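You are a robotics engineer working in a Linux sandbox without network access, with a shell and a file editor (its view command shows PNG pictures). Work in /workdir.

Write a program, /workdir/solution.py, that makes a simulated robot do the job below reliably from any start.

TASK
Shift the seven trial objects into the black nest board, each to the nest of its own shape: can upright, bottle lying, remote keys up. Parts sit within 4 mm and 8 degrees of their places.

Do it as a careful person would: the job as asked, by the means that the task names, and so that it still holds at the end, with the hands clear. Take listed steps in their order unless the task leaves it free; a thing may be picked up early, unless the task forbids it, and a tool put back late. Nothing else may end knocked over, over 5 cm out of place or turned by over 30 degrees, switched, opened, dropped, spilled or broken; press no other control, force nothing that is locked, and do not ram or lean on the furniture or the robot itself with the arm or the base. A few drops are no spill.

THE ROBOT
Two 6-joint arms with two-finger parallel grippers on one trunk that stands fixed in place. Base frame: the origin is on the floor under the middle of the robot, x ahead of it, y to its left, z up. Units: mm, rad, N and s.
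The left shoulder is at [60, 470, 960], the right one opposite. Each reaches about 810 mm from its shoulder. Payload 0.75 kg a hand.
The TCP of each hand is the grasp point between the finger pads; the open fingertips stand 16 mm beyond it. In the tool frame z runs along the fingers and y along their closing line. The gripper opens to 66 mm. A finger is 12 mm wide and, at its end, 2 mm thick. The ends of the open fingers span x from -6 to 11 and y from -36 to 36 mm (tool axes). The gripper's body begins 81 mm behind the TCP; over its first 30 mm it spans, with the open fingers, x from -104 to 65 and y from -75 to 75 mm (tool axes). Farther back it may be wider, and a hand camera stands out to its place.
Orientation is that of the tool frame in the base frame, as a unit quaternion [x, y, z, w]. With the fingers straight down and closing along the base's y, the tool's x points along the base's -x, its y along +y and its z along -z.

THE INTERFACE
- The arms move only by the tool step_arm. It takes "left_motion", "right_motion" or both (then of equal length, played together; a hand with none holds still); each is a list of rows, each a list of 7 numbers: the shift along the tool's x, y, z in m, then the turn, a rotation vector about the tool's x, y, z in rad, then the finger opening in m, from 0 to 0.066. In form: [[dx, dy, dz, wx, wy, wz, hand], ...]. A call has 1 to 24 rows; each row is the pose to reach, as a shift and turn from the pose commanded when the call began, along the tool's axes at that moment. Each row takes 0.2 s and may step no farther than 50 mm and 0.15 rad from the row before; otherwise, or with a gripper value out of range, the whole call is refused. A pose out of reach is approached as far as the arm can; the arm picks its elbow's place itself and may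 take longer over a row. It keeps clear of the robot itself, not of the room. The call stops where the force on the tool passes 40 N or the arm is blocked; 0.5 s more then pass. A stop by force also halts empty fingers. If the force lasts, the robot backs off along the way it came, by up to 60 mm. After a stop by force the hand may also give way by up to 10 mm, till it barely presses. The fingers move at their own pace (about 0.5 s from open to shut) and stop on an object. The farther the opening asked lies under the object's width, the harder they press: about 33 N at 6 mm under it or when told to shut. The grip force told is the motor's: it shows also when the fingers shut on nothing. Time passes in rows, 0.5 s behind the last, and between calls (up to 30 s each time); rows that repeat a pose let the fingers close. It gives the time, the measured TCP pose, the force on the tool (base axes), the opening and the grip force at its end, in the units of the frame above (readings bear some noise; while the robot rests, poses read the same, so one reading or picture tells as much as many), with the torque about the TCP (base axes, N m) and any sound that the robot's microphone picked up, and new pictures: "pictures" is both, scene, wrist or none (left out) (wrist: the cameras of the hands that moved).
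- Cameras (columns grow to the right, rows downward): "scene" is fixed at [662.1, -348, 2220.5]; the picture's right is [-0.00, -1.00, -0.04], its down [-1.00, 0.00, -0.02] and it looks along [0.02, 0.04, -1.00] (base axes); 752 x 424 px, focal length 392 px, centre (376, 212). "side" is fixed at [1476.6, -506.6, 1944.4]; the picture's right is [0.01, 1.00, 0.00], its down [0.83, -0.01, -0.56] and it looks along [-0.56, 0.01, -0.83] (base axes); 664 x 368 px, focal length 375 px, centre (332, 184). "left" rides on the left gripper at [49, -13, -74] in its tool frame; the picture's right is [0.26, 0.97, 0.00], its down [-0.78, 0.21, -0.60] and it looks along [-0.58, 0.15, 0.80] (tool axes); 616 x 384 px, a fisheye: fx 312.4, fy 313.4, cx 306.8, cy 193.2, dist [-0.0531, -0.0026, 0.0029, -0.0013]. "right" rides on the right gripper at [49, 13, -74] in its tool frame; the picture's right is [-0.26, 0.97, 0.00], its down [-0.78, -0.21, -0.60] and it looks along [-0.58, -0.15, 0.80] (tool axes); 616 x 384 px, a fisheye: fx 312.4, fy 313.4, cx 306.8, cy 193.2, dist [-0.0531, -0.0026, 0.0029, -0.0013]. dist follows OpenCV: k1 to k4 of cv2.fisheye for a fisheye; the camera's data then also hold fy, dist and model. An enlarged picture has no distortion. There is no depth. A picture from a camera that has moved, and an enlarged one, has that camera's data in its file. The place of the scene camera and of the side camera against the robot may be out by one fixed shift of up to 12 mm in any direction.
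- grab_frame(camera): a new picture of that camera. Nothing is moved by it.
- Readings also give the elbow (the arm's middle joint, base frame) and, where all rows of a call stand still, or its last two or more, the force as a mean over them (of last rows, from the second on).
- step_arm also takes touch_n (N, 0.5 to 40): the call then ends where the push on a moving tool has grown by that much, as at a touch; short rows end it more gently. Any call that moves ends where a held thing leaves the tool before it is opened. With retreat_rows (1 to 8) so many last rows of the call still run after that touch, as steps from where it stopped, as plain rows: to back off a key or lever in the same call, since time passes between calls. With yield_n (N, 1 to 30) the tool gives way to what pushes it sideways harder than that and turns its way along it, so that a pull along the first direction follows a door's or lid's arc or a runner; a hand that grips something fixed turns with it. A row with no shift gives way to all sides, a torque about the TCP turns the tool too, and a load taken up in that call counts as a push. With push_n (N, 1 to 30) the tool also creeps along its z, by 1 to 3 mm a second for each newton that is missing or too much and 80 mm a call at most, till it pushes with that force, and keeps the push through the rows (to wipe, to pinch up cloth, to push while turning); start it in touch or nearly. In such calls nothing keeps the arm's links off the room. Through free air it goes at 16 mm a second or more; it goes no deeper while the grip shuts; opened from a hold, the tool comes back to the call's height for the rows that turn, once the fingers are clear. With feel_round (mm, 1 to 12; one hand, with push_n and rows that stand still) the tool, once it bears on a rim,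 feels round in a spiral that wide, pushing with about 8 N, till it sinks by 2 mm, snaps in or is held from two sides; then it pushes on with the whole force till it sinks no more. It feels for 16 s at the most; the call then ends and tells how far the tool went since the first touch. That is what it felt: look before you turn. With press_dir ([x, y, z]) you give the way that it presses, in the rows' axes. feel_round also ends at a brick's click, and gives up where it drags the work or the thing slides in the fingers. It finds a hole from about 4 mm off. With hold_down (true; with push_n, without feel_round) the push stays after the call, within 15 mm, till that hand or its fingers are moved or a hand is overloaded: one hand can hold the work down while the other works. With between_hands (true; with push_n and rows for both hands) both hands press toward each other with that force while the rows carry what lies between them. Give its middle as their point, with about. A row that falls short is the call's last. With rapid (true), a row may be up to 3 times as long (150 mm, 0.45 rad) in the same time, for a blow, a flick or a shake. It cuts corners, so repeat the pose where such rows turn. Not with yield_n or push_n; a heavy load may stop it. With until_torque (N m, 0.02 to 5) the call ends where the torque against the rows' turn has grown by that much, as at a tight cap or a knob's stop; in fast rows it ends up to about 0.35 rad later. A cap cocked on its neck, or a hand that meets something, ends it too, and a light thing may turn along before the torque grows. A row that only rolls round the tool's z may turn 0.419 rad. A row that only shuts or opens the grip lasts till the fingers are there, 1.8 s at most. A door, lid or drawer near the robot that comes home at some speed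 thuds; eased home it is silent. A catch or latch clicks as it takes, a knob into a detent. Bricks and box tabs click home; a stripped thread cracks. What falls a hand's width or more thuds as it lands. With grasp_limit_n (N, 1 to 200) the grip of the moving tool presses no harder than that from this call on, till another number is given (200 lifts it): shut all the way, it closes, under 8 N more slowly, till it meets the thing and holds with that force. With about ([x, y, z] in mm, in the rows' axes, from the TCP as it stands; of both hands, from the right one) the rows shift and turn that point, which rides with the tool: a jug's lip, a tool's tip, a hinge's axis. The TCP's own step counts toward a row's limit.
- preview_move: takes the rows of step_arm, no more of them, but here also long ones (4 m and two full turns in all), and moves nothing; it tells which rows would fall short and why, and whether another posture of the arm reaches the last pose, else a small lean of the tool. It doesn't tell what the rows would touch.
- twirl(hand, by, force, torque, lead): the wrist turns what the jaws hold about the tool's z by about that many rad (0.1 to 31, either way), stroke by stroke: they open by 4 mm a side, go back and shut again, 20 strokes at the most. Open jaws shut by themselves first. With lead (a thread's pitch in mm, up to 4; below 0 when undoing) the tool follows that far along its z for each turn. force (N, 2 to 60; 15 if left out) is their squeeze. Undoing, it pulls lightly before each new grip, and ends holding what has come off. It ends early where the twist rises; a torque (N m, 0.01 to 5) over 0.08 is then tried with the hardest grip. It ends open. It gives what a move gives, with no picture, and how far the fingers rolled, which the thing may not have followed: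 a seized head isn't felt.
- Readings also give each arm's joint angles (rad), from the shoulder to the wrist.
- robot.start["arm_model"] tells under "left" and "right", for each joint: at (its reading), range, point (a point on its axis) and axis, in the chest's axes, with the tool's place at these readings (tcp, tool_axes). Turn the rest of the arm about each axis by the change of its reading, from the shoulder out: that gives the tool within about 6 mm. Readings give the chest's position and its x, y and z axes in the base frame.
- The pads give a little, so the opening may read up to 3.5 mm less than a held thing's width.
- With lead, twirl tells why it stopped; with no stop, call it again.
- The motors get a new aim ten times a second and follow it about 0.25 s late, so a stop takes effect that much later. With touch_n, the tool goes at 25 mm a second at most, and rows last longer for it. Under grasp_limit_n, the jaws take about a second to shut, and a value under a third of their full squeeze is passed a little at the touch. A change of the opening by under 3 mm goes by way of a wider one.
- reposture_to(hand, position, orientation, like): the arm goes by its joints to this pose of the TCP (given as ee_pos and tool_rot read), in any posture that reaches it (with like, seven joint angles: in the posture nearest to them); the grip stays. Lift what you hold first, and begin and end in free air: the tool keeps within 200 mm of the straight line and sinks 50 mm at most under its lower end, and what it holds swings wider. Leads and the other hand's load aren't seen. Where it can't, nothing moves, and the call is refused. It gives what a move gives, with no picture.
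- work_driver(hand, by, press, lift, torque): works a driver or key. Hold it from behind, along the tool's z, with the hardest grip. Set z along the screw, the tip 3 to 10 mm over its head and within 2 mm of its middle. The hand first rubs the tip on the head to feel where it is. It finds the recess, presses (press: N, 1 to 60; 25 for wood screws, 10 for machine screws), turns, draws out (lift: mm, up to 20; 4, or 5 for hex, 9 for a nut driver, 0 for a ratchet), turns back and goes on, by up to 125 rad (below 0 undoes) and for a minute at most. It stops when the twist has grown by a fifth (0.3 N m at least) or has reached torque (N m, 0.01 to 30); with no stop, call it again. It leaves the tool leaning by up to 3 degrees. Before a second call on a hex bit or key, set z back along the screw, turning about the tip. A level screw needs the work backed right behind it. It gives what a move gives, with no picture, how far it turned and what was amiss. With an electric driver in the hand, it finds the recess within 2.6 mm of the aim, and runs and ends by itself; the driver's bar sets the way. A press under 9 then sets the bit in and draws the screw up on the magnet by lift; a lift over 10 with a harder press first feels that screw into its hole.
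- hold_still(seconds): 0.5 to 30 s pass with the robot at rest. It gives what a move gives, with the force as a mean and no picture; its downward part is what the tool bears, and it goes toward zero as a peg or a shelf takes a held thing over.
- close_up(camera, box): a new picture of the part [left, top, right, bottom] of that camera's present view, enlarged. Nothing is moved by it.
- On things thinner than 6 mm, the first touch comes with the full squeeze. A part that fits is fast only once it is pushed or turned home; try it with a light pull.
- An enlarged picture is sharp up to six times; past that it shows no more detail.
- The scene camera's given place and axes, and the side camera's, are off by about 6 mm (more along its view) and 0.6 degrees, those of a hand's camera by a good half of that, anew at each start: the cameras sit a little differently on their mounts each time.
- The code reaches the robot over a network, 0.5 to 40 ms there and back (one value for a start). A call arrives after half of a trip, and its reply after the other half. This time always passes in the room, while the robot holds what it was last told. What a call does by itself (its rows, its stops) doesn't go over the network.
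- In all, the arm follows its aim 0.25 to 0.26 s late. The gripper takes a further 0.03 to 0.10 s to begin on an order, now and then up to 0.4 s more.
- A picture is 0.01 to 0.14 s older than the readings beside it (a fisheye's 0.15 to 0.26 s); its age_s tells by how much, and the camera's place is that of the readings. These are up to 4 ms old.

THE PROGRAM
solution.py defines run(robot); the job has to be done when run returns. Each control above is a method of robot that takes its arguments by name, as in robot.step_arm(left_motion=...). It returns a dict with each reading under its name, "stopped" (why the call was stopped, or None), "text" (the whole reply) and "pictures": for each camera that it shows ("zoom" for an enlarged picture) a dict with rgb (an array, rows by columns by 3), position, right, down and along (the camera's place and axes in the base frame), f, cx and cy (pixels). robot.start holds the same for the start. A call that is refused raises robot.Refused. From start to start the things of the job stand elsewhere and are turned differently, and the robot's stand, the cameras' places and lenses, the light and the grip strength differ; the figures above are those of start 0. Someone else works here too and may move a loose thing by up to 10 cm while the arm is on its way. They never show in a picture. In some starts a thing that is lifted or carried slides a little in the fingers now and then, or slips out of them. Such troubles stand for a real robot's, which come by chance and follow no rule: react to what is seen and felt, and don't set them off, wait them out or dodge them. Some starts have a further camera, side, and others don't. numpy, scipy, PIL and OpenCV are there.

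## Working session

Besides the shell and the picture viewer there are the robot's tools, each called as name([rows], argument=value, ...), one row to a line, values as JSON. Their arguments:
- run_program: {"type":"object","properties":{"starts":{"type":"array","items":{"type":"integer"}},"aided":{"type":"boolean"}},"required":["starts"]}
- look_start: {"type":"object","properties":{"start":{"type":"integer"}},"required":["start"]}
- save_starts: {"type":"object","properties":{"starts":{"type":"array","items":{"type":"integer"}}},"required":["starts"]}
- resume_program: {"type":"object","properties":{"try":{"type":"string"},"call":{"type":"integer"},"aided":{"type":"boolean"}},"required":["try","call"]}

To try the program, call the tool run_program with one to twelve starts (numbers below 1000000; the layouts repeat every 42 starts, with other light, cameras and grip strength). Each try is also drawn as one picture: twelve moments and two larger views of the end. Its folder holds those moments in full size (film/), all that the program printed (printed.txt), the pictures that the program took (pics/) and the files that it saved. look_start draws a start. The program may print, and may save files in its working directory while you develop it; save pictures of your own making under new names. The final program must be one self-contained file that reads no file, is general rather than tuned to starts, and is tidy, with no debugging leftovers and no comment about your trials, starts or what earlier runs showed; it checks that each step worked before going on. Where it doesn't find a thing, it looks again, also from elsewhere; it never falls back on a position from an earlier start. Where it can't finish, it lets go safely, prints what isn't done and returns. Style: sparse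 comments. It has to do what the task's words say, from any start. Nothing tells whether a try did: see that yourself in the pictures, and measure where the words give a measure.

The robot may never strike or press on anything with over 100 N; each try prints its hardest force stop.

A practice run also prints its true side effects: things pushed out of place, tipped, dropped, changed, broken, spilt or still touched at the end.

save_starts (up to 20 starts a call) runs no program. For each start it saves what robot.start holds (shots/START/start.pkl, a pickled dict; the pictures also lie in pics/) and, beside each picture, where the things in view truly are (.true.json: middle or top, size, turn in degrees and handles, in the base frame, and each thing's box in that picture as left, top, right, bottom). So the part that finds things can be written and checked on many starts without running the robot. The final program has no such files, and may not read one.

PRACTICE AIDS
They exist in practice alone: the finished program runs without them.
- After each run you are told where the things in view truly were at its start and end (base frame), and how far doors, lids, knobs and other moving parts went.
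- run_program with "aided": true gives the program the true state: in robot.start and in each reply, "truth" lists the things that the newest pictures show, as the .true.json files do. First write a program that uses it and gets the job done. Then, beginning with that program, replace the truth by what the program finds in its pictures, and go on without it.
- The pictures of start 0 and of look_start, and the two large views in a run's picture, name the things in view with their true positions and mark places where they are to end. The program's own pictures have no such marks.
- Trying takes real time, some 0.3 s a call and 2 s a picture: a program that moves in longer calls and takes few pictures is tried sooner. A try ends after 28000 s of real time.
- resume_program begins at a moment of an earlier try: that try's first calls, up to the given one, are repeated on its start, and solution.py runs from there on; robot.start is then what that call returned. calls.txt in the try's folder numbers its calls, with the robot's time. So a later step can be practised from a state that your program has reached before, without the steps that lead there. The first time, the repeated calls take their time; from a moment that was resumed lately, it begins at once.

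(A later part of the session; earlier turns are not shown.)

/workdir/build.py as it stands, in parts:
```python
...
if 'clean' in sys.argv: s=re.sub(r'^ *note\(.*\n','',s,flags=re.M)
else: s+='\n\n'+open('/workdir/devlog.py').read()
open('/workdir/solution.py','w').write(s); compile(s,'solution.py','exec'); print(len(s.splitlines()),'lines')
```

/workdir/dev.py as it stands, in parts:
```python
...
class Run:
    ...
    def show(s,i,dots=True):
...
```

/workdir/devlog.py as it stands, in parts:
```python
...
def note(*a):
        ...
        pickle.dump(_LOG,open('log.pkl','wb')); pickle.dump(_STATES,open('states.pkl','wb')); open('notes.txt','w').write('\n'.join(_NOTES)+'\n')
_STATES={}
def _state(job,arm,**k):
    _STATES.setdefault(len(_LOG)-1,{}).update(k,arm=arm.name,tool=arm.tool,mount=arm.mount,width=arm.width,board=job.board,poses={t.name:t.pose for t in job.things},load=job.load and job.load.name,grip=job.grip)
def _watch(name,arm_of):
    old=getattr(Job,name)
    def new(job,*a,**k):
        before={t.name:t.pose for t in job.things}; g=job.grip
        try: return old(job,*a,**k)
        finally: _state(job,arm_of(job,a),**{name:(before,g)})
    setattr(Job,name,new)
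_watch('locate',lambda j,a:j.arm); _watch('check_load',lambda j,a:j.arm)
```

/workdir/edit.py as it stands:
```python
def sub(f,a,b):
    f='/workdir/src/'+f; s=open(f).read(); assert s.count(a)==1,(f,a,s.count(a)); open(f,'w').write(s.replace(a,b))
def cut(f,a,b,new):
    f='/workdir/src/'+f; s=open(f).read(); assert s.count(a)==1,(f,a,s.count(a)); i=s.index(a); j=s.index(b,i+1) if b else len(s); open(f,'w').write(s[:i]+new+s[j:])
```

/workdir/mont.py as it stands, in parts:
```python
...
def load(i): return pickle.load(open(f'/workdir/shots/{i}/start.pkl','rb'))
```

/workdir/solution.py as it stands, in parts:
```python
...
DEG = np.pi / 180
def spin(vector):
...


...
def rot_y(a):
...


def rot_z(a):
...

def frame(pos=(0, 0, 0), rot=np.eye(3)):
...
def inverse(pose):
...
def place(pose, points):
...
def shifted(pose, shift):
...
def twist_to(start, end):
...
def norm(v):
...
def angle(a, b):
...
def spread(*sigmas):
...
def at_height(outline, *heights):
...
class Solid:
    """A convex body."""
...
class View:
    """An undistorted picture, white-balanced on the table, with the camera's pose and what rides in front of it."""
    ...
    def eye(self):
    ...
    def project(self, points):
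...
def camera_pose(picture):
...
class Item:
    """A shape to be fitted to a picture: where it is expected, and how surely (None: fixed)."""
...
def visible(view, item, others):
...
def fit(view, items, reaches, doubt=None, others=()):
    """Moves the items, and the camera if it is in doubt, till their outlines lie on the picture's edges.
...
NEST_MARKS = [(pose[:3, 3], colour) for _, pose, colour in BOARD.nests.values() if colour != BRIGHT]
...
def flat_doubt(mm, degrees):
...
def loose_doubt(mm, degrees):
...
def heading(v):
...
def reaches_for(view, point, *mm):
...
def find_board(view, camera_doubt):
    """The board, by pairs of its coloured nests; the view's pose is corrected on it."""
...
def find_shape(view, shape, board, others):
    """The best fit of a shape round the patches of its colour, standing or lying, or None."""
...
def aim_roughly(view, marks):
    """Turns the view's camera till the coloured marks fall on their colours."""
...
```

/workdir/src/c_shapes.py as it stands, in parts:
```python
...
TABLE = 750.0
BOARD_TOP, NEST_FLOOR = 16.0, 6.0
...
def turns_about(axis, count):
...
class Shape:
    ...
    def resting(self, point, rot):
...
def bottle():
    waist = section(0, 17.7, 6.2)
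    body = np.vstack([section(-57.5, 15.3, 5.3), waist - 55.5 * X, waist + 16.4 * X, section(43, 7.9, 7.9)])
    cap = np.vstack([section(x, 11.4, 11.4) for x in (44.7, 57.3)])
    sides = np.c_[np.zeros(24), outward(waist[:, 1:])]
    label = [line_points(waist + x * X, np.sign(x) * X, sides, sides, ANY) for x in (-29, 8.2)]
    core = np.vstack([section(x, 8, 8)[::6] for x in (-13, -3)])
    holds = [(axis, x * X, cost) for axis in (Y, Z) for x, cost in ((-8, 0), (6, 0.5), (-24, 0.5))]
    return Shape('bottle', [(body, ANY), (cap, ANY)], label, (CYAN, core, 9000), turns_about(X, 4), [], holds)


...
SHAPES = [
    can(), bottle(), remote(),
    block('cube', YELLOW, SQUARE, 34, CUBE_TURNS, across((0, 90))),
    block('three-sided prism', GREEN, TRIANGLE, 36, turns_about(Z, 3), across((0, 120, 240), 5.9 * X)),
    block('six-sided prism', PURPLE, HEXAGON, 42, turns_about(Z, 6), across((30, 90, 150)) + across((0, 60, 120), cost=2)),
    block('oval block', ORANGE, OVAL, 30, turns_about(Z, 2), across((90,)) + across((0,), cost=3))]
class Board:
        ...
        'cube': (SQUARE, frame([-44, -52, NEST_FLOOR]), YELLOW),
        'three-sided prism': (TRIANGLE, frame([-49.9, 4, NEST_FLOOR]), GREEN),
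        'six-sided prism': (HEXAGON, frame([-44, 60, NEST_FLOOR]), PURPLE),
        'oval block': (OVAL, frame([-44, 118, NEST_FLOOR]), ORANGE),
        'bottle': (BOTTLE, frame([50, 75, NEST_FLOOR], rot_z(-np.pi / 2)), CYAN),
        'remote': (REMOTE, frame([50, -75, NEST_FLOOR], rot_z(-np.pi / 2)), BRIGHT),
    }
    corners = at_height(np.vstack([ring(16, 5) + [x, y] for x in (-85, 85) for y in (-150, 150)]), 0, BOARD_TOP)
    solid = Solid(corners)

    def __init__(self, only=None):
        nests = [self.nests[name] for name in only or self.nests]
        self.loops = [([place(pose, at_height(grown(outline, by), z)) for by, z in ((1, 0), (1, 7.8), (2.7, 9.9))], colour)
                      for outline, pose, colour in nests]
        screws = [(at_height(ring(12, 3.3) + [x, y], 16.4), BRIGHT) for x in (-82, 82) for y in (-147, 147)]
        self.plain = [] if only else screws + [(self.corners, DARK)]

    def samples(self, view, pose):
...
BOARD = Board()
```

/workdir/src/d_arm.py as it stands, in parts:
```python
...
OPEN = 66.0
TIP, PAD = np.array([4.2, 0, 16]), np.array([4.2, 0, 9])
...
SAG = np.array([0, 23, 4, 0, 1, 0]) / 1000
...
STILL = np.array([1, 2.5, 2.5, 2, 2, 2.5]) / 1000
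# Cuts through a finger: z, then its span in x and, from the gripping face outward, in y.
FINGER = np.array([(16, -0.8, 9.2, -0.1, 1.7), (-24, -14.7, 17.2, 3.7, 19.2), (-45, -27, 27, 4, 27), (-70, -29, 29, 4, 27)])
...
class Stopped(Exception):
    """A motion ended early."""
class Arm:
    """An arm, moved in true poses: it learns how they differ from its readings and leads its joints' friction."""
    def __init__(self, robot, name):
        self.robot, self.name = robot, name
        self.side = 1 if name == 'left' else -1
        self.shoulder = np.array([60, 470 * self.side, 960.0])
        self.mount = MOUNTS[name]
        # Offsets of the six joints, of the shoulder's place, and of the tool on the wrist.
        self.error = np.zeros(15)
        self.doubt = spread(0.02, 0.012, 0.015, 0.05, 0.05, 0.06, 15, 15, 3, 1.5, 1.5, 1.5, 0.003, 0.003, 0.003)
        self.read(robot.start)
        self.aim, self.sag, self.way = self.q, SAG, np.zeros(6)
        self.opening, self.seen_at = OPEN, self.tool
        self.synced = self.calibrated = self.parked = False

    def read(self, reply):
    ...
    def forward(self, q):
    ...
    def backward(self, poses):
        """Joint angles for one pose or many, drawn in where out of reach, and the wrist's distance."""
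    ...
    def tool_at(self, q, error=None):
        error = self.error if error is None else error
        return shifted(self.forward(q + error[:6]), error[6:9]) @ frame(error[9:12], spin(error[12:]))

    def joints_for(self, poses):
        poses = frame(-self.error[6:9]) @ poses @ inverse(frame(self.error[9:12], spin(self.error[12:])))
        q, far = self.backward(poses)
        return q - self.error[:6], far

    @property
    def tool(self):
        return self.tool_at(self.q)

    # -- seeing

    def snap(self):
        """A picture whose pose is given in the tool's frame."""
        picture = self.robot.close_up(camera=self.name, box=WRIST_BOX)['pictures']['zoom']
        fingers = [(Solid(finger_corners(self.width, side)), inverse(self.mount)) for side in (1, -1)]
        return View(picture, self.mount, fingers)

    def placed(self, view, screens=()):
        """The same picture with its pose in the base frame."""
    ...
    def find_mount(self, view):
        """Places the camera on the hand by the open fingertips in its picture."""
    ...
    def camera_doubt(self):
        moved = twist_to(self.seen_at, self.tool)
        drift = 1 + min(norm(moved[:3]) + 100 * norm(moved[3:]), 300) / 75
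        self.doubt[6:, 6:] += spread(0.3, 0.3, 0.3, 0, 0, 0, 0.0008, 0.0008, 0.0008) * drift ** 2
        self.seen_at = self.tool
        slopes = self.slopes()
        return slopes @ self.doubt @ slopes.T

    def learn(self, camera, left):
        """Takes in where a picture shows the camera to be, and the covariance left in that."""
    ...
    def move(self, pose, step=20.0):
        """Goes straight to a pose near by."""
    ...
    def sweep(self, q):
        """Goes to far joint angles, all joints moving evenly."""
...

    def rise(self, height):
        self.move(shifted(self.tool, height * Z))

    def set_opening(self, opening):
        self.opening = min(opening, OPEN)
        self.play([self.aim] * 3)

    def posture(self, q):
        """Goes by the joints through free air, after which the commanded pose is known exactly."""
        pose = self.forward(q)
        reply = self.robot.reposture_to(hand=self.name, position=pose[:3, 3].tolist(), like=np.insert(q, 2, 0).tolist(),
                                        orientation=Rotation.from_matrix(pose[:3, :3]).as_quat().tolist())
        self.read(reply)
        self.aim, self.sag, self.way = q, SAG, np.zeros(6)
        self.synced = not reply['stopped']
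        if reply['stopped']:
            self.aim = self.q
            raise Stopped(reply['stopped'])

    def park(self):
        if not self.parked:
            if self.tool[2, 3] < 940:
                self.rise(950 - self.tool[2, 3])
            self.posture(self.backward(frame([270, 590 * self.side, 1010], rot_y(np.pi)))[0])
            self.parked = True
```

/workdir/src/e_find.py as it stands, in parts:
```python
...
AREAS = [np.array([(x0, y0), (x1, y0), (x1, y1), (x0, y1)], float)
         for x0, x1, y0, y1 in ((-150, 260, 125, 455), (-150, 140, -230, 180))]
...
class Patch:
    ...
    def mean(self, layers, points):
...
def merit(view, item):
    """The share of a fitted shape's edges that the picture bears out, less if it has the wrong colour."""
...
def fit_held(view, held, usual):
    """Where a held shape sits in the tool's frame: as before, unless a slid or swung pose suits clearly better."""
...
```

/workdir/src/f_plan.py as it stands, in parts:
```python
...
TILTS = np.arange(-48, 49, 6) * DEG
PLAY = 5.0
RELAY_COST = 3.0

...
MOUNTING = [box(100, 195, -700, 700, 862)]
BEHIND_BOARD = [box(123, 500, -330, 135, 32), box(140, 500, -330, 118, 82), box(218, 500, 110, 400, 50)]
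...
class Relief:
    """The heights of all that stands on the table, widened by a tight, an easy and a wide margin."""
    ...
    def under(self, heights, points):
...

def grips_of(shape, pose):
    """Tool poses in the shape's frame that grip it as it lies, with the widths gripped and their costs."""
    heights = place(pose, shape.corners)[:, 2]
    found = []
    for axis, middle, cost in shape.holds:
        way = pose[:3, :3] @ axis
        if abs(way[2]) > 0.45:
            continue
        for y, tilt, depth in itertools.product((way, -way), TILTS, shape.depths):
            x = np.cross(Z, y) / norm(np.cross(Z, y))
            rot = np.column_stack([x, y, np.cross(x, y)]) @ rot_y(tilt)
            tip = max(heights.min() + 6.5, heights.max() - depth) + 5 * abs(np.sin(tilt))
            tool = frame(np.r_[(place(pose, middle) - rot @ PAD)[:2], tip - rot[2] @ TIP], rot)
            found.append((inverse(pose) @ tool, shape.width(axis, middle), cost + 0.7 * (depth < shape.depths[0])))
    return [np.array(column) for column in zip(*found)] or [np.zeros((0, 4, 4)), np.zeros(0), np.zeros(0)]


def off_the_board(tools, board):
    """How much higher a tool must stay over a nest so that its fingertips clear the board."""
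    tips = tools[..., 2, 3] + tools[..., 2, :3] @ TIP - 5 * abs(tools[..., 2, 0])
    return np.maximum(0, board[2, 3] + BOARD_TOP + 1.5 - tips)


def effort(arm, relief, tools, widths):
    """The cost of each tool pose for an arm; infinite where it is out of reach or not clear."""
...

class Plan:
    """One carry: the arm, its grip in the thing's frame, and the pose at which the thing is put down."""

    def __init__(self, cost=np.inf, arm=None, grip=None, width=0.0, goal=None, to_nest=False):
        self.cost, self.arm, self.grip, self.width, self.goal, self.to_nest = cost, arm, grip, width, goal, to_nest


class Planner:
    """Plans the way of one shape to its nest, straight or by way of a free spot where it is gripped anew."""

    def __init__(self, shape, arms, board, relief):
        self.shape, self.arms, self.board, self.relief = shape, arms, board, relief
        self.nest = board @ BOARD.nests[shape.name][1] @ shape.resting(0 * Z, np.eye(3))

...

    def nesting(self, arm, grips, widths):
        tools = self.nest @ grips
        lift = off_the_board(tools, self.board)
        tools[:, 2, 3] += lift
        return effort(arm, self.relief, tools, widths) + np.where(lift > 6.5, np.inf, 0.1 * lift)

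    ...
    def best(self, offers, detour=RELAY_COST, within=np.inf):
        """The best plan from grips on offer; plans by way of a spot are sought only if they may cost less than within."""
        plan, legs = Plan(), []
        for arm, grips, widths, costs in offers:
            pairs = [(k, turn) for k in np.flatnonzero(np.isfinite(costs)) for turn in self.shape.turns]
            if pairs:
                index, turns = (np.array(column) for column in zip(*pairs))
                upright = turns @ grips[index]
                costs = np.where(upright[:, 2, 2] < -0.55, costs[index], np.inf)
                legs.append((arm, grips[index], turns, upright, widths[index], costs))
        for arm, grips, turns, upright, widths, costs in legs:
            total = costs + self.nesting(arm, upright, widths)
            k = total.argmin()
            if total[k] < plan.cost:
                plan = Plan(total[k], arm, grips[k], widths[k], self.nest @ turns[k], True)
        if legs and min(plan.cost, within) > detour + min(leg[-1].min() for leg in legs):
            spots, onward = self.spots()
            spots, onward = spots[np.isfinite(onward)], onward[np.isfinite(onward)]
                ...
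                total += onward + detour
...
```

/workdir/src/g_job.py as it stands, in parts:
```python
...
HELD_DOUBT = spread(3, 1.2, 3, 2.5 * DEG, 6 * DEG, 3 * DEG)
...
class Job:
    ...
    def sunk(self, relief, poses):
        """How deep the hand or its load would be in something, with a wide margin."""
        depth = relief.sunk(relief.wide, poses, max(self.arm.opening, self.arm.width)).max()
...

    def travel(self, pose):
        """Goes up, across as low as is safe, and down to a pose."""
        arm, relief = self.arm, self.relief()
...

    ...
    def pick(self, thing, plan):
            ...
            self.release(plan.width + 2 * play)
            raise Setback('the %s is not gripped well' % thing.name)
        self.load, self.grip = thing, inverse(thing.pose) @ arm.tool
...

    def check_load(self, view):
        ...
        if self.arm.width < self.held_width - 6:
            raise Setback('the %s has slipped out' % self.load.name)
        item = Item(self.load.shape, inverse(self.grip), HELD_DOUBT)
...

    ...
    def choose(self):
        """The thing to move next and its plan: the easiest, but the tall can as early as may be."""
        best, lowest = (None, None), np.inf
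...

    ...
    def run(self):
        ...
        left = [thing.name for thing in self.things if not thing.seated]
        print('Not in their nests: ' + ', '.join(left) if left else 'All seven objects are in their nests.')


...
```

View /workdir/v/a.png

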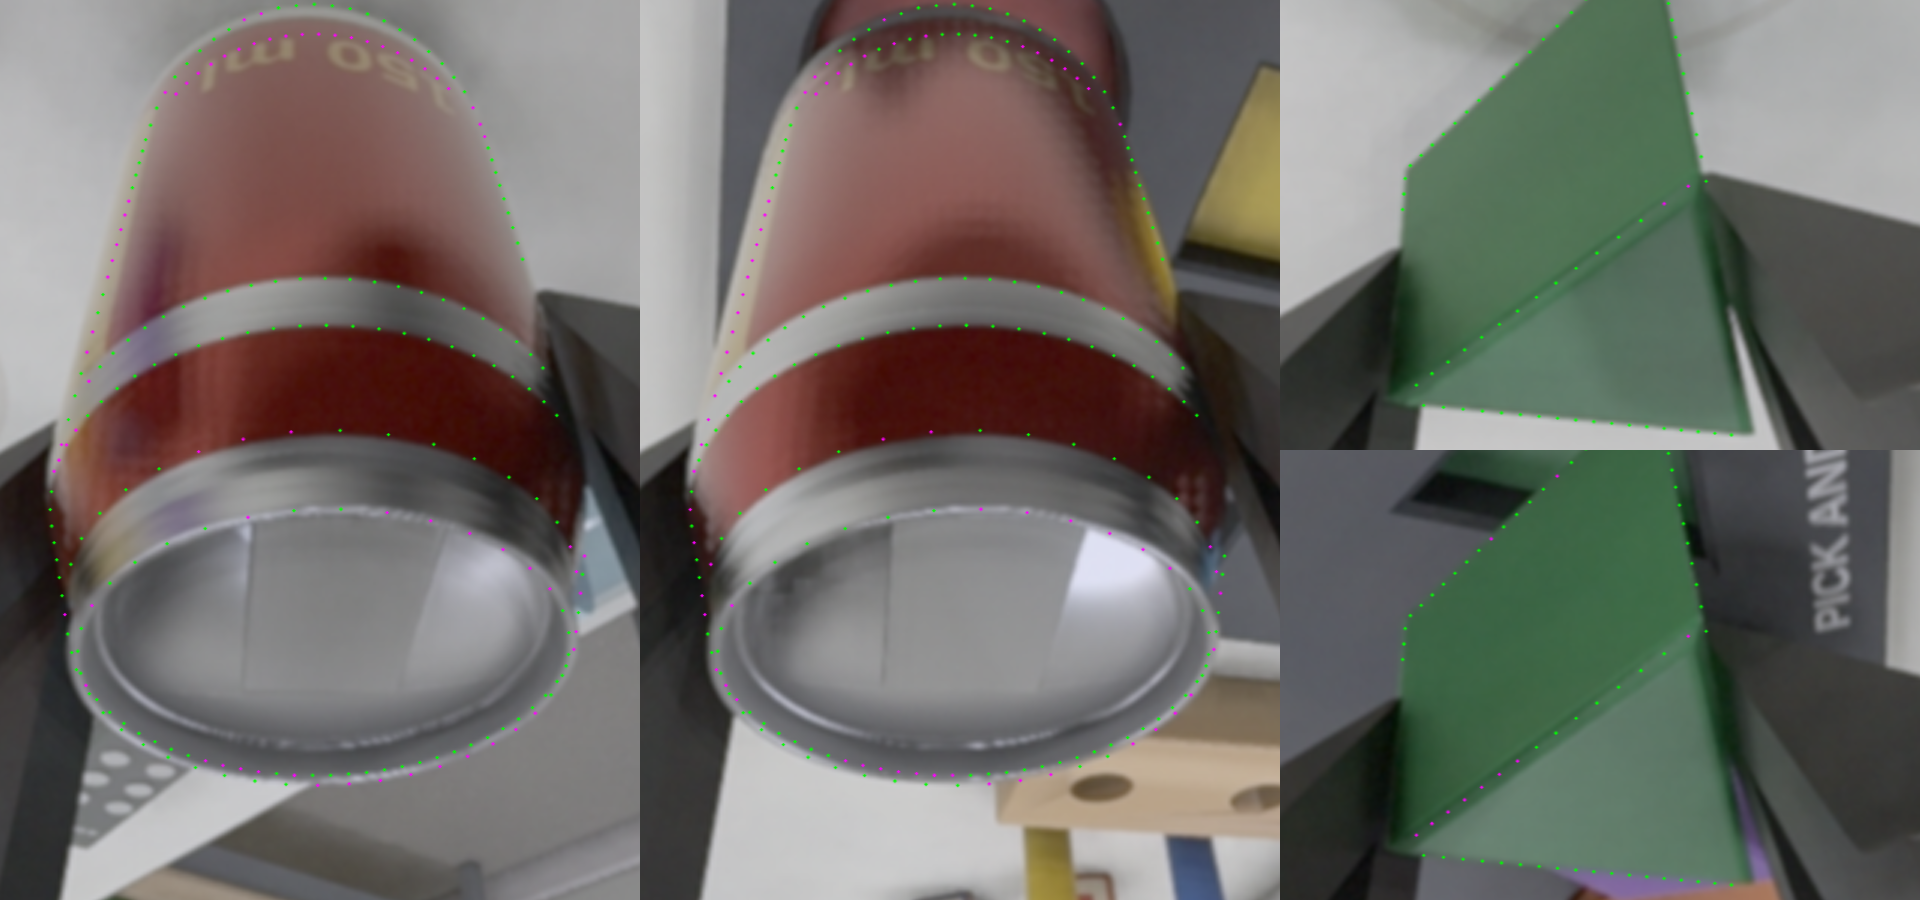

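```bash
cd /workdir; python3 - <<'E'
from edit import *
cut('f_plan.py','def grips_of','def off_the_board','''def grips_of(shape, pose, skews=(0,)):
    """Tool poses in the shape's frame that grip it as it lies, with the widths gripped and their costs.

    The tool tilts about the closing axis; a skew leans that axis too, which gains reach.
    """
    heights = place(pose, shape.corners)[:, 2]
    found = []
    for axis, middle, cost in shape.holds:
        way = pose[:3, :3] @ axis
        if abs(way[2]) > 0.45:
            continue
        width = shape.width(axis, middle)
        for y, tilt, depth, skew in itertools.product((way, -way), TILTS, shape.depths, skews):
            x = np.cross(Z, y) / norm(np.cross(Z, y))
            rot = spin(skew * x) @ np.column_stack([x, y, np.cross(x, y)]) @ rot_y(tilt)
            floor = heights.min() + 6.5 + abs(skew) * (width / 2 + PLAY)
            tip = max(floor, heights.max() - depth) + 5 * abs(np.sin(tilt))
            tool = frame(np.r_[(place(pose, middle) - rot @ PAD)[:2], tip - rot[2] @ TIP], rot)
            extra = 0.7 * (depth < shape.depths[0]) + 14 * abs(skew) + 8 * way[2] ** 2
            found.append((inverse(pose) @ tool, width + 8 * abs(skew), cost + extra))
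    return [np.array(column) for column in zip(*found)] or [np.zeros((0, 4, 4)), np.zeros(0), np.zeros(0)]


''')
sub('f_plan.py',"- 5 * abs(tools[..., 2, 0])","- 5 * abs(tools[..., 2, 0]) - 18 * abs(tools[..., 2, 1])")
sub('f_plan.py',"PLAY = 5.0\n","SKEWS = np.array([-12, -6, 0, 6, 12]) * DEG\nPLAY = 5.0\n")
cut('f_plan.py',"    def __init__(self, shape, arms, board, relief):","    def nesting",'''    def __init__(self, shape, pose, arms, board, relief):
        self.shape, self.pose, self.arms, self.board, self.relief = shape, pose, arms, board, relief
        self.nest = nest_of(shape, board)
        level = shape.turns[:, 2, :3] @ pose[2, :3]
        self.turns = shape.turns[level > level.max() - 0.5]

    def offers(self, skews):
        grips, widths, costs = grips_of(self.shape, self.pose, skews)
        return [(arm, grips, widths, costs + effort(arm, self.relief, self.pose @ grips, widths)) for arm in self.arms]

''')
sub('f_plan.py',"for turn in self.shape.turns]","for turn in self.turns]")
sub('f_plan.py',"class Plan:",'''def nest_of(shape, board):
    return board @ BOARD.nests[shape.name][1] @ shape.resting(0 * Z, np.eye(3))


class Plan:''')
sub('c_shapes.py',"turns_about(X, 4), [], holds)","turns_about(X, 4), [], holds, fair=0.68)")
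sub('d_arm.py',"""        self.error = np.zeros(15)
        self.doubt = spread(0.02, 0.012, 0.015, 0.05, 0.05, 0.06, 15, 15, 3, 1.5, 1.5, 1.5, 0.003, 0.003, 0.003)
""","""        self.error, self.doubt = np.zeros(15), ARM_DOUBT
""")
sub('d_arm.py',"# Cuts through a finger","ARM_DOUBT = spread(0.02, 0.012, 0.015, 0.05, 0.05, 0.06, 15, 15, 3, 1.5, 1.5, 1.5, 0.003, 0.003, 0.003)\n# Cuts through a finger")
sub('d_arm.py',"self.doubt[6:, 6:] += spread(0.3, 0.3, 0.3, 0, 0, 0, 0.0008, 0.0008, 0.0008) * drift ** 2","self.doubt = self.doubt + spread(*[0] * 6, 0.3, 0.3, 0.3, 0, 0, 0, 0.0008, 0.0008, 0.0008) * drift ** 2")
sub('d_arm.py',"    # -- seeing\n",'''    @property
    def located(self):
        return self.doubt[4, 4] < 0.02 ** 2

    # -- seeing
''')
cut('d_arm.py',"    def rise(self, height):","    def set_opening",'''    def rise(self, height):
        self.move(shifted(self.tool, height * Z), 12)

    def clear(self):
        """Rises above all that is on the table."""
        if self.tool[2, 3] < TABLE + 170:
            self.move(shifted(self.tool, (TABLE + 180 - self.tool[2, 3]) * Z))

''')
cut('d_arm.py',"    def posture(self, q):",None,'''    def posture(self, q):
        """Goes by the joints through free air, after which the commanded pose is known exactly."""
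        pose = self.forward(q)
        try:
            reply = self.robot.reposture_to(hand=self.name, position=pose[:3, 3].tolist(), like=np.insert(q, 2, 0).tolist(),
                                            orientation=Rotation.from_matrix(pose[:3, :3]).as_quat().tolist())
        except self.robot.Refused:
            self.sweep(q)
            return
        self.read(reply)
        self.aim, self.sag, self.way = q, SAG, np.zeros(6)
        self.synced = not reply['stopped']
        if reply['stopped']:
            self.aim = self.q
            raise Stopped(reply['stopped'])

    def park(self):
        if not self.parked:
            self.clear()
            self.posture(self.backward(frame([270, 590 * self.side, 1010], rot_y(np.pi)))[0])
            self.parked = True
''')
E
cat > src/g_table.py <<'E'
from f_plan import *
# ---------------------------------------------------------------- what is where

REACHED = np.array([(x, y, TABLE) for x in (190, 720) for y in (-500, 330)])
FIXED_DOUBT = spread(8, 8, 10, 0.012, 0.012, 0.012)


class Setback(Exception):
    """Something is not as expected; the table has to be looked over again."""


class Thing:
    """A trial object: its pose if known, where it was last, and how often it has given trouble."""

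    def __init__(self, shape):
        self.shape, self.name = shape, shape.name
        self.pose = self.doubt = self.last = None
        self.seated, self.tries = False, 0

    def lose(self):
        self.last = self.last if self.pose is None else self.pose[:3, 3]
        self.pose, self.seated = None, False


class Table:
    """Keeps track of the board and the things by the fixed cameras and those on the hands."""

    def __init__(self, robot):
        self.robot = robot
        self.arms = [Arm(robot, 'left'), Arm(robot, 'right')]
        self.things = [Thing(shape) for shape in SHAPES]
        self.board, self.cameras, self.finds = None, {}, 0
        self.arm, self.load, self.held = self.arms[1], None, None

    def standing(self, but=None):
        return [t for t in self.things if t.pose is not None and t is not self.load and t is not but]

    def relief(self, but=None):
        fixed = [place(self.board, body) for body in BEHIND_BOARD + [BOARD.corners]]
        return Relief(MOUNTING + fixed + [place(t.pose, t.shape.corners) for t in self.standing(but)])

    def scenery(self, but=None):
        return [Item(BOARD, self.board)] + [Item(t.shape, t.pose, t.doubt) for t in self.standing(but)]

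    def sits(self, shape, pose):
        """Whether a pose is that of the shape in its nest."""
        nest = nest_of(shape, self.board)
        turn = min(norm(twist_to(nest @ turn, pose)[3:]) for turn in shape.turns)
        turn = angle(pose[:3, 2], Z) if shape.name == 'can' else turn
        note('sits', shape.name, pose[:3, 3] - nest[:3, 3], turn / DEG)
        return norm(nest[:3, 3] - pose[:3, 3]) < 3.2 and turn < 6 * DEG

    def use(self, arm):
        """Parks the other arm, or both."""
        for other in sorted(self.arms, key=lambda other: other is not self.arm):
            if other is not arm:
                other.park()
        self.arm = arm or self.arm

    def search(self, view, things, askew=False):
        """Looks for things in a view, first where they were; returns those that it does not show."""
        missing = []
        for thing in things:
            others, bar = self.scenery(thing), 0
            if thing.pose is not None:
                old = Item(thing.shape, thing.pose, thing.doubt + flat_doubt(1.5, 1.5))
                fit(view, [old], reaches_for(view, thing.pose[:3, 3], 4, 3, 2, 1), others=others)
                if merit(view, old) > thing.shape.fair:
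                    continue
                bar = max(old.match + 0.15, thing.shape.fair + 0.12 * (old.seen < 25 or thing.seated))
            new = find_shape(view, thing.shape, self.board, others, askew) if bar < 1 else None
            if new and merit(view, new) > bar:
                flat = new.doubt[2, 2] < 1
                thing.pose, thing.doubt, thing.seated = new.pose, flat_doubt(2, 3) if flat else loose_doubt(3, 5), False
                self.finds += 1
                note('found', thing.name, merit(view, new), place(inverse(self.board), new.pose[:3, 3]), new.pose[2, :3], flat)
            else:
                missing.append(thing)
        return missing

    # -- fixed cameras

    def fixed_view(self, camera, area):
        picture = self.robot.start['pictures'][camera]
        whole = View(picture, self.cameras.get(camera, camera_pose(picture)))
        flat = np.clip(whole.project(np.r_[area, area + 60 * Z]), 0, whole.size)
        low, high = flat.min(0), flat.max(0)
        if (high - low).min() < 20:
            low, high = (0, 0), whole.size
        zoom = self.robot.close_up(camera=camera, box=[int(v) for v in (*low, *high)])
        return View(zoom['pictures']['zoom'], whole.pose)

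    def scan(self, things, areas, askew=False):
        """Looks for things with the fixed cameras; returns those that they do not show."""
        for camera in [name for name in ('scene', 'side') if name in self.robot.start['pictures']]:
            if things and camera not in self.cameras:
                view = self.fixed_view(camera, REACHED)
                board, _ = find_board(view, FIXED_DOUBT)
                if board is not None:
                    self.board = board if self.board is None else self.board
                    self.cameras[camera] = self.board @ inverse(board) @ view.pose
                    note('board', camera, board[:3, 3], heading(board[:3, 0]) / DEG)
            for area in areas:
                if things and camera in self.cameras:
                    things = self.search(self.fixed_view(camera, place(self.board, at_height(area, 0))), things, askew)
        return things

    def glance(self):
        """Notes things that have been moved, as far as the arms leave them in sight."""
        things = [thing for thing in self.standing() if not thing.seated]
        if things and 'scene' in self.cameras:
            self.search(self.fixed_view('scene', place(self.board, at_height(AREAS[0], 0))), things)

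    # -- hand cameras

    def locate(self, view, roughly=False):
        """Fits the board and the things to a hand's picture and corrects the arm and the things by it.

        Returns the picture placed in the base frame, and whether enough in it was recognised.
        """
        arm, things = self.arm, self.standing()
        doubt, items = arm.camera_doubt(), self.scenery()
        held = [(self.load.shape.solid, inverse(arm.mount) @ self.held.pose)] if self.load else []
        view = arm.placed(view, held)
        if roughly:
            marks = [(place(self.board, point), colour) for point, colour in NEST_MARKS]
            aim_roughly(view, marks + [(t.pose[:3, 3], t.shape.colour) for t in things if t.name != 'remote'])
            doubt = doubt + spread(2, 2, 2, 0.01, 0.01, 0.01)
            fit(view, [Item(item.shape, item.pose) for item in items], (36, 28, 20, 14), doubt)
        fit(view, items, (14, 10, 6), doubt)
        good = [item for item in items if item.seen > 15 and item.match > item.shape.fair - 0.05]
        if sum(item.seen * item.match for item in good) < (150 if roughly else 30):
            note('not located', arm.name, [(item.seen, round(item.match, 2)) for item in items])
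            return arm.placed(view, held), False
        left = fit(view, good, (5, 4, 3), doubt, [item for item in items if item not in good])
        note('located', arm.name, roughly, twist_to(arm.tool, view.pose @ inverse(arm.mount)) * [1, 1, 1, 1 / DEG, 1 / DEG, 1 / DEG], *['%s %d/%.2f' % (getattr(m.shape, 'name', 'board')[:3], m.seen, m.match) for m in items if m.seen > 15])
        arm.learn(view.pose, left)
        for thing, item in zip(things, items[1:]):
            if item in good:
                thing.pose, thing.doubt = item.pose, (item.error + item.doubt) / 2 + flat_doubt(0.3, 0.3) / 4
        return view, True

    def overview(self, point, arm=None):
        """A hand's picture of a point of the table from high up, or None; on first use this calibrates the arm."""
        self.use(arm or min(self.arms, key=lambda arm: norm(point - arm.shoulder)))
        arm = self.arm
        way = (point - arm.shoulder) * [1, 1, 0]
        pose = frame(np.r_[(point - 45 * way / norm(way))[:2], TABLE + 190], rot_z(heading(way)) @ rot_y(np.pi - 8 * DEG))
        arm.clear()
        arm.opening = OPEN
        arm.sweep(arm.joints_for(pose)[0])
        view = arm.snap()
        arm.calibrated = arm.calibrated or arm.find_mount(view)
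        if self.board is None:
            self.board, _ = find_board(arm.placed(view), arm.camera_doubt())
        for roughly in (False, True)[not arm.located:] if self.board is not None else ():
            placed, known = self.locate(view, roughly)
            if known:
                return placed
        return None

    def survey(self):
        """Finds the board and all things, with the fixed cameras and then, if need be, from the hands."""
        self.use(None)
        missing = [thing for thing in self.scan(self.things, AREAS[:1]) if not thing.seated]
        for thing in missing:
            thing.lose()
        points = [np.array([x, y, TABLE]) for x, y in ((380, -200), (400, 120), (440, -60), (500, 170), (330, -330))]
        for point in [thing.last for thing in missing if thing.last is not None][:2] + points:
            view = self.overview(point) if missing else None
            missing = self.search(view, missing, True) if view else missing
        if missing:
            self.use(None)
            missing = self.scan(missing, AREAS, True)
        note('missing', [thing.name for thing in missing])

    def prepare(self, arm):
        """Makes an arm ready for close work."""
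        self.use(arm)
        for x, y in ((0, 170), (-20, 100), (20, 230), (-40, 30)):
            if not (arm.calibrated and arm.located):
                view = self.overview(place(self.board, [x, y + 30 * arm.side, 0]), arm)
                if view:
                    self.search(view, self.standing())
        if not (arm.calibrated and arm.located):
            raise Setback('the hand camera does not recognise the table')
        if not arm.synced:
            arm.clear()
            arm.posture(arm.q)

    def sight(self, thing):
        """Takes a hand's picture and tells whether it shows a thing; the others in it are checked as well."""
        view, _ = self.locate(self.arm.snap())
        shown = not self.search(view, [thing], True)
        self.search(view, [other for other in self.standing(thing) if not other.seated])
        if shown:
            thing.seated = self.sits(thing.shape, thing.pose)
        elif len(visible(view, Item(thing.shape, thing.pose), self.scenery(thing))) > 25:
            thing.lose()
            raise Setback('the %s is not where it was' % thing.name)
        return shown

    def review(self):
        """Looks over the filled board from a hand; tells whether all things are in their nests."""
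        for y in (-70, 70):
            view = self.overview(place(self.board, [0, y, 0]), self.arms[1])
            if view:
                self.search(view, self.standing(), True)
        for thing in self.standing():
            thing.seated = self.sits(thing.shape, thing.pose)
        return all(thing.seated for thing in self.things)

    def forget(self):
        """Starts afresh with all that has been measured."""
        self.board, self.cameras = None, {}
        for thing in self.things:
            thing.lose()
        for arm in self.arms:
            arm.error, arm.doubt, arm.calibrated = np.zeros(15), ARM_DOUBT, False
E
rm src/g_job.py; cat > src/h_job.py <<'E'
from g_table import *
# ---------------------------------------------------------------- the job

RIM = BOARD_TOP - NEST_FLOOR
EMPTY_HAND = 12.0
MOST_STEPS, MOST_TRIES = 70, 8


class Job(Table):
    """Carries the things to their nests, one at a time."""

    def __init__(self, robot):
        super().__init__(robot)
        self.plan = self.origin = None
        self.misses = 0

    def sunk(self, relief, poses):
        """How deep the hand or its load would be in something, with a wide margin."""
        depth = relief.sunk(relief.wide, poses, max(self.arm.opening, self.arm.width)).max()
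        if self.load:
            corners = place(self.held.pose, self.load.shape.corners)
            points = np.vstack([corners * k + corners.mean(0) * (1 - k) for k in (1, 0.5)])
            depth = max(depth, max(relief.under(relief.wide, place(pose, points)).max() for pose in poses))
        return depth

    def travel(self, pose):
        """Goes up, across as low as is safe, and down to a pose."""
        arm, relief = self.arm, self.relief()
        start = arm.tool
        level = min(start[2, 3], pose[2, 3])
        for _ in range(4):
            ends = [shifted(end, max(0, level - end[2, 3]) * Z) for end in (start, pose)]
            joints = np.linspace(*(arm.joints_for(end)[0] for end in ends), 30)
            lack = self.sunk(relief, np.array([arm.tool_at(q) for q in joints])) + 14
            if lack < 1:
                break
            level += lack
        if ends[0][2, 3] > start[2, 3] + 3:
            arm.move(ends[0])
        arm.sweep(joints[-1])
        arm.move(pose)

    # -- picking

    def pick(self, thing, plan):
        """Takes a thing up, unless a close look shows that the plan no longer fits."""
        arm, planned, finds = plan.arm, thing.pose, self.finds
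        self.prepare(arm)
        relief, grasp = self.relief(thing), (thing.pose @ plan.grip)[None]
        play = next((play for play in (11, 8) if relief.sunk(relief.easy, grasp, plan.width + 2 * play)[0] <= 0), PLAY)
        arm.opening = min(OPEN, plan.width + 2 * play)
        for clear in (40, 6):
            if self.finds > finds:
                return
            grasp = thing.pose @ plan.grip
            above = place(thing.pose, thing.shape.corners)[:, 2].max() + clear - place(grasp, TIP)[2]
            if clear > 10:
                self.travel(shifted(grasp, max(above, self.sunk(self.relief(), grasp[None]) + 14) * Z))
            else:
                arm.move(shifted(grasp, above * Z), 12)
            shown = self.sight(thing)
            change = twist_to(planned, thing.pose)
            if thing.seated or norm(change[:3]) > 6 or norm(change[3:]) > 8 * DEG:
                return
        thing.tries += 1
        if self.finds > finds or not shown:
            return
        grasp = thing.pose @ plan.grip
        arm.move(shifted(grasp, 0.5 * above * Z), 8)
        arm.move(grasp, 8)
        note('grasp', twist_to(grasp, arm.tool) * [1, 1, 1, 1 / DEG, 1 / DEG, 1 / DEG])
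        if arm.tool[2, 3] > grasp[2, 3] + 7:
            raise Setback('the fingers do not get round the %s' % thing.name)
        arm.set_opening(0)
        note('width', arm.width, plan.width)
        if not -5 < arm.width - plan.width < 3:
            self.release(plan.width + 2 * play)
            raise Setback('the %s is not gripped well' % thing.name)
        held = inverse(arm.tool) @ thing.pose
        held[1, 3] = inverse(plan.grip)[1, 3]
        self.load, self.held, self.plan = thing, Item(thing.shape, held), plan
        self.origin, self.misses = thing.pose, 0
        self.measure_load(70 if norm(thing.pose[:3, 3] - nest_of(thing.shape, self.board)[:3, 3]) < 60 else 25)

    def measure_load(self, lift):
        """Rises, so that nothing like the load lies close behind it in the picture, and measures how it is held."""
        self.arm.rise(lift)
        self.check_grip()
        item = fit_held(self.arm.snap(), Item(self.load.shape, self.held.pose, HELD_DOUBT), 1.0)
        note('HELD', self.load.name, item.seen, item.match, twist_to(self.held.pose, item.pose) * [1, 1, 1, 1 / DEG, 1 / DEG, 1 / DEG], self.arm.width)
        if item.match > 0.35:
            self.held = item

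    def check_grip(self):
        if self.arm.width < EMPTY_HAND:
            raise Setback('the %s has slipped out' % self.load.name)

    def watch_load(self):
        """Takes a picture for the arm's and the load's pose; returns it, and whether the load has slid."""
        self.check_grip()
        view, before = self.arm.snap(), self.held
        doubt = HELD_DOUBT if before.error is None else before.error + loose_doubt(0.15, 0.2)
        item = fit_held(view, Item(before.shape, before.pose, doubt), before.match)
        note('held', self.load.name, item.seen, item.match, twist_to(before.pose, item.pose) * [1, 1, 1, 1 / DEG, 1 / DEG, 1 / DEG], self.arm.width)
        slid = norm(place(item.pose, item.shape.corners) - place(before.pose, item.shape.corners)).mean() > 1.8
        item.match, self.held = before.match, item
        return self.locate(view)[0], slid

    # -- putting down

    def put(self, plan):
        """Lowers the load onto its goal, aiming by the hand's camera, and lets go if it gets there."""
        arm, thing, finds = self.arm, self.load, self.finds
        rim = RIM * plan.to_nest

        def aim(height):
            tool = plan.goal @ inverse(self.held.pose)
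            return shifted(tool, max(height, off_the_board(tool, self.board) * plan.to_nest) * Z)

        top = max(rim + 22, self.sunk(self.relief(), aim(0)[None]) + 6)
        self.travel(aim(top))
        for step, height in enumerate([rim + 22] * int(top > rim + 45) + [rim + 7, rim + 3]):
            view, slid = self.watch_load()
            if step == 0:
                self.search(view, [other for other in self.standing() if not other.seated])
            if self.finds > finds or (slid and plan.to_nest and self.misses < 2):
                return False
            arm.move(aim(height), 6)
            note('aim', height, twist_to(aim(height), arm.tool) * [1, 1, 1, 1 / DEG, 1 / DEG, 1 / DEG])
        for height in (5, 0.5)[not plan.to_nest:]:
            arm.move(aim(height), 4)
            note('down', height, twist_to(aim(height), arm.tool) * [1, 1, 1, 1 / DEG, 1 / DEG, 1 / DEG])
            if plan.to_nest and arm.tool[2, 3] > aim(height)[2, 3] + 3.5:
                return False
        if plan.to_nest:
            self.watch_load()
            pose = arm.tool @ self.held.pose
            note('bottom', twist_to(plan.goal, pose) * [1, 1, 1, 1 / DEG, 1 / DEG, 1 / DEG])
            if not self.sits(thing.shape, shifted(pose, (plan.goal[2, 3] - aim(0)[2, 3] - (pose - arm.tool)[2, 3]) * Z)):
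                return False
        relief = self.relief()
        play = next((play for play in (8, 6) if relief.sunk(relief.tight, arm.tool[None], arm.width + 2 * play + 4)[0] <= 2), PLAY)
        thing.pose, thing.doubt = plan.goal, flat_doubt(1, 1.5) + loose_doubt(0.7, 1) * plan.to_nest
        self.release(arm.width + 1.5 + 2 * play)
        if not self.sight(thing):
            thing.seated = plan.to_nest
        return True

    def release(self, opening):
        self.load = None
        self.arm.set_opening(opening)
        self.arm.rise(50)

    def replan(self):
        """A plan for the load as it is really held: the one in hand if that still suits, or else back where it was."""
        arm, plan, grip = self.arm, self.plan, inverse(self.held.pose)[None]
        planner = Planner(self.load.shape, arm.tool @ self.held.pose, self.arms, self.board, self.relief())
        width = np.array([arm.width + 1])
        if self.misses == 0 and not plan.to_nest and np.isfinite(effort(arm, planner.relief, plan.goal @ grip, width)[0]):
            return plan
        plan = planner.best([(arm, grip, width, np.zeros(1))], RELAY_COST + 2 if self.misses < 4 else -20)
        return plan if np.isfinite(plan.cost) and self.misses < 6 else Plan(goal=self.origin)

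    # -- order of work

    def choose(self):
        """The thing to move next and its plan: the easiest, but the tall can as early as may be."""
        best, lowest = (None, None), np.inf
        for skews in ((0,), SKEWS):
            for thing in self.standing():
                if not thing.seated and thing.tries < MOST_TRIES:
                    extra = 0.3 * thing.tries - 5 * (thing.name == 'can')
                    planner = Planner(thing.shape, thing.pose, self.arms, self.board, self.relief(thing))
                    offers = planner.offers(skews)
                    for *_, costs in offers:
                        costs += max(0, thing.tries - 1) * np.random.default_rng(thing.tries).random(len(costs))
                    plan = planner.best(offers, within=lowest - extra)
                    if plan.cost + extra < lowest:
                        best, lowest = (thing, plan), plan.cost + extra
            if lowest < 6.5:
                break
        return best

    def step(self):
        """Makes one attempt at one carry; False if there is none left to make."""
        if not self.load:
            thing, plan = self.choose()
            if thing is None:
                return False
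            note('PLAN', thing.name, plan.arm.name, plan.cost, plan.to_nest, np.arcsin((thing.pose @ plan.grip)[2, :2]) / DEG)
            self.pick(thing, plan)
        if self.load:
            if self.put(self.replan()):
                self.glance()
            else:
                note('MISS')
                self.misses += 1
                self.measure_load(50)
        return True

    def recover(self, afresh):
        """Gets the hand clear after a setback and finds out how things stand."""
        arm = self.arm
        if self.load and arm.width > EMPTY_HAND:
            self.misses += 1
            self.measure_load(40)
            return
        if self.load:
            self.load.pose = arm.tool
            self.load.lose()
            self.load = None
        elif arm.opening < arm.width - 3 and arm.width > EMPTY_HAND:
            self.release(arm.width + 2 * PLAY)
        if afresh:
            self.forget()
        self.survey()

    def finish(self):
        """Leaves the hands empty and clear."""
        for action in (lambda: self.load and self.put(Plan(goal=self.origin)), lambda: self.load and self.release(OPEN),
                       lambda: self.use(None)):
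            try:
                action()
            except (Setback, Stopped, self.robot.Refused) as trouble:
                print('While clearing up:', trouble)

    def run(self):
        upset, setbacks, reviews = True, 0, 0
        for _ in range(MOST_STEPS):
            try:
                if upset:
                    self.recover(setbacks % 4 == 3)
                    upset = False
                if self.board is not None and self.step():
                    setbacks = 0
                    continue
                reviews += 1
                if (self.board is not None and self.review()) or reviews > 3:
                    break
                upset, setbacks = True, reviews + 1
            except (Setback, Stopped, self.robot.Refused) as trouble:
                note('TROUBLE', trouble)
                upset, setbacks = True, setbacks + 1
        self.finish()
        left = [thing.name for thing in self.things if not thing.seated]
        print('Not in their nests: ' + ', '.join(left) if left else 'All seven objects are in their nests.')


def run(robot):
    Job(robot).run()
E
python3 - <<'E'
import sys; sys.path.insert(0,'/workdir')
from edit import *
sub('c_shapes.py',"    solid = Solid(corners)\n","    solid, fair = Solid(corners), 0.55\n")
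s=open('/workdir/devlog.py').read(); i=s.index('_STATES={}')
s=s[:i]+'''_STATES={}
def _watch(name):
    old=getattr(Job,name)
    def new(job,*a,**k):
        try: return old(job,*a,**k)
        finally:
            arm=job.arm; _STATES[len(_LOG)-1]=dict(arm=arm.name,tool=arm.tool,mount=arm.mount,width=arm.width,board=job.board,poses={t.name:t.pose for t in job.things},load=job.load and job.load.name,grip=job.load and inverse(job.held.pose),error=arm.error)
    setattr(Job,name,new)
for _n in ('locate','measure_load'): _watch(_n)
'''
open('/workdir/devlog.py','w').write(s)
E
python3 build.py; python3 -m pyflakes solution.py 2>/dev/null | head
```

```text
1588 lines
```

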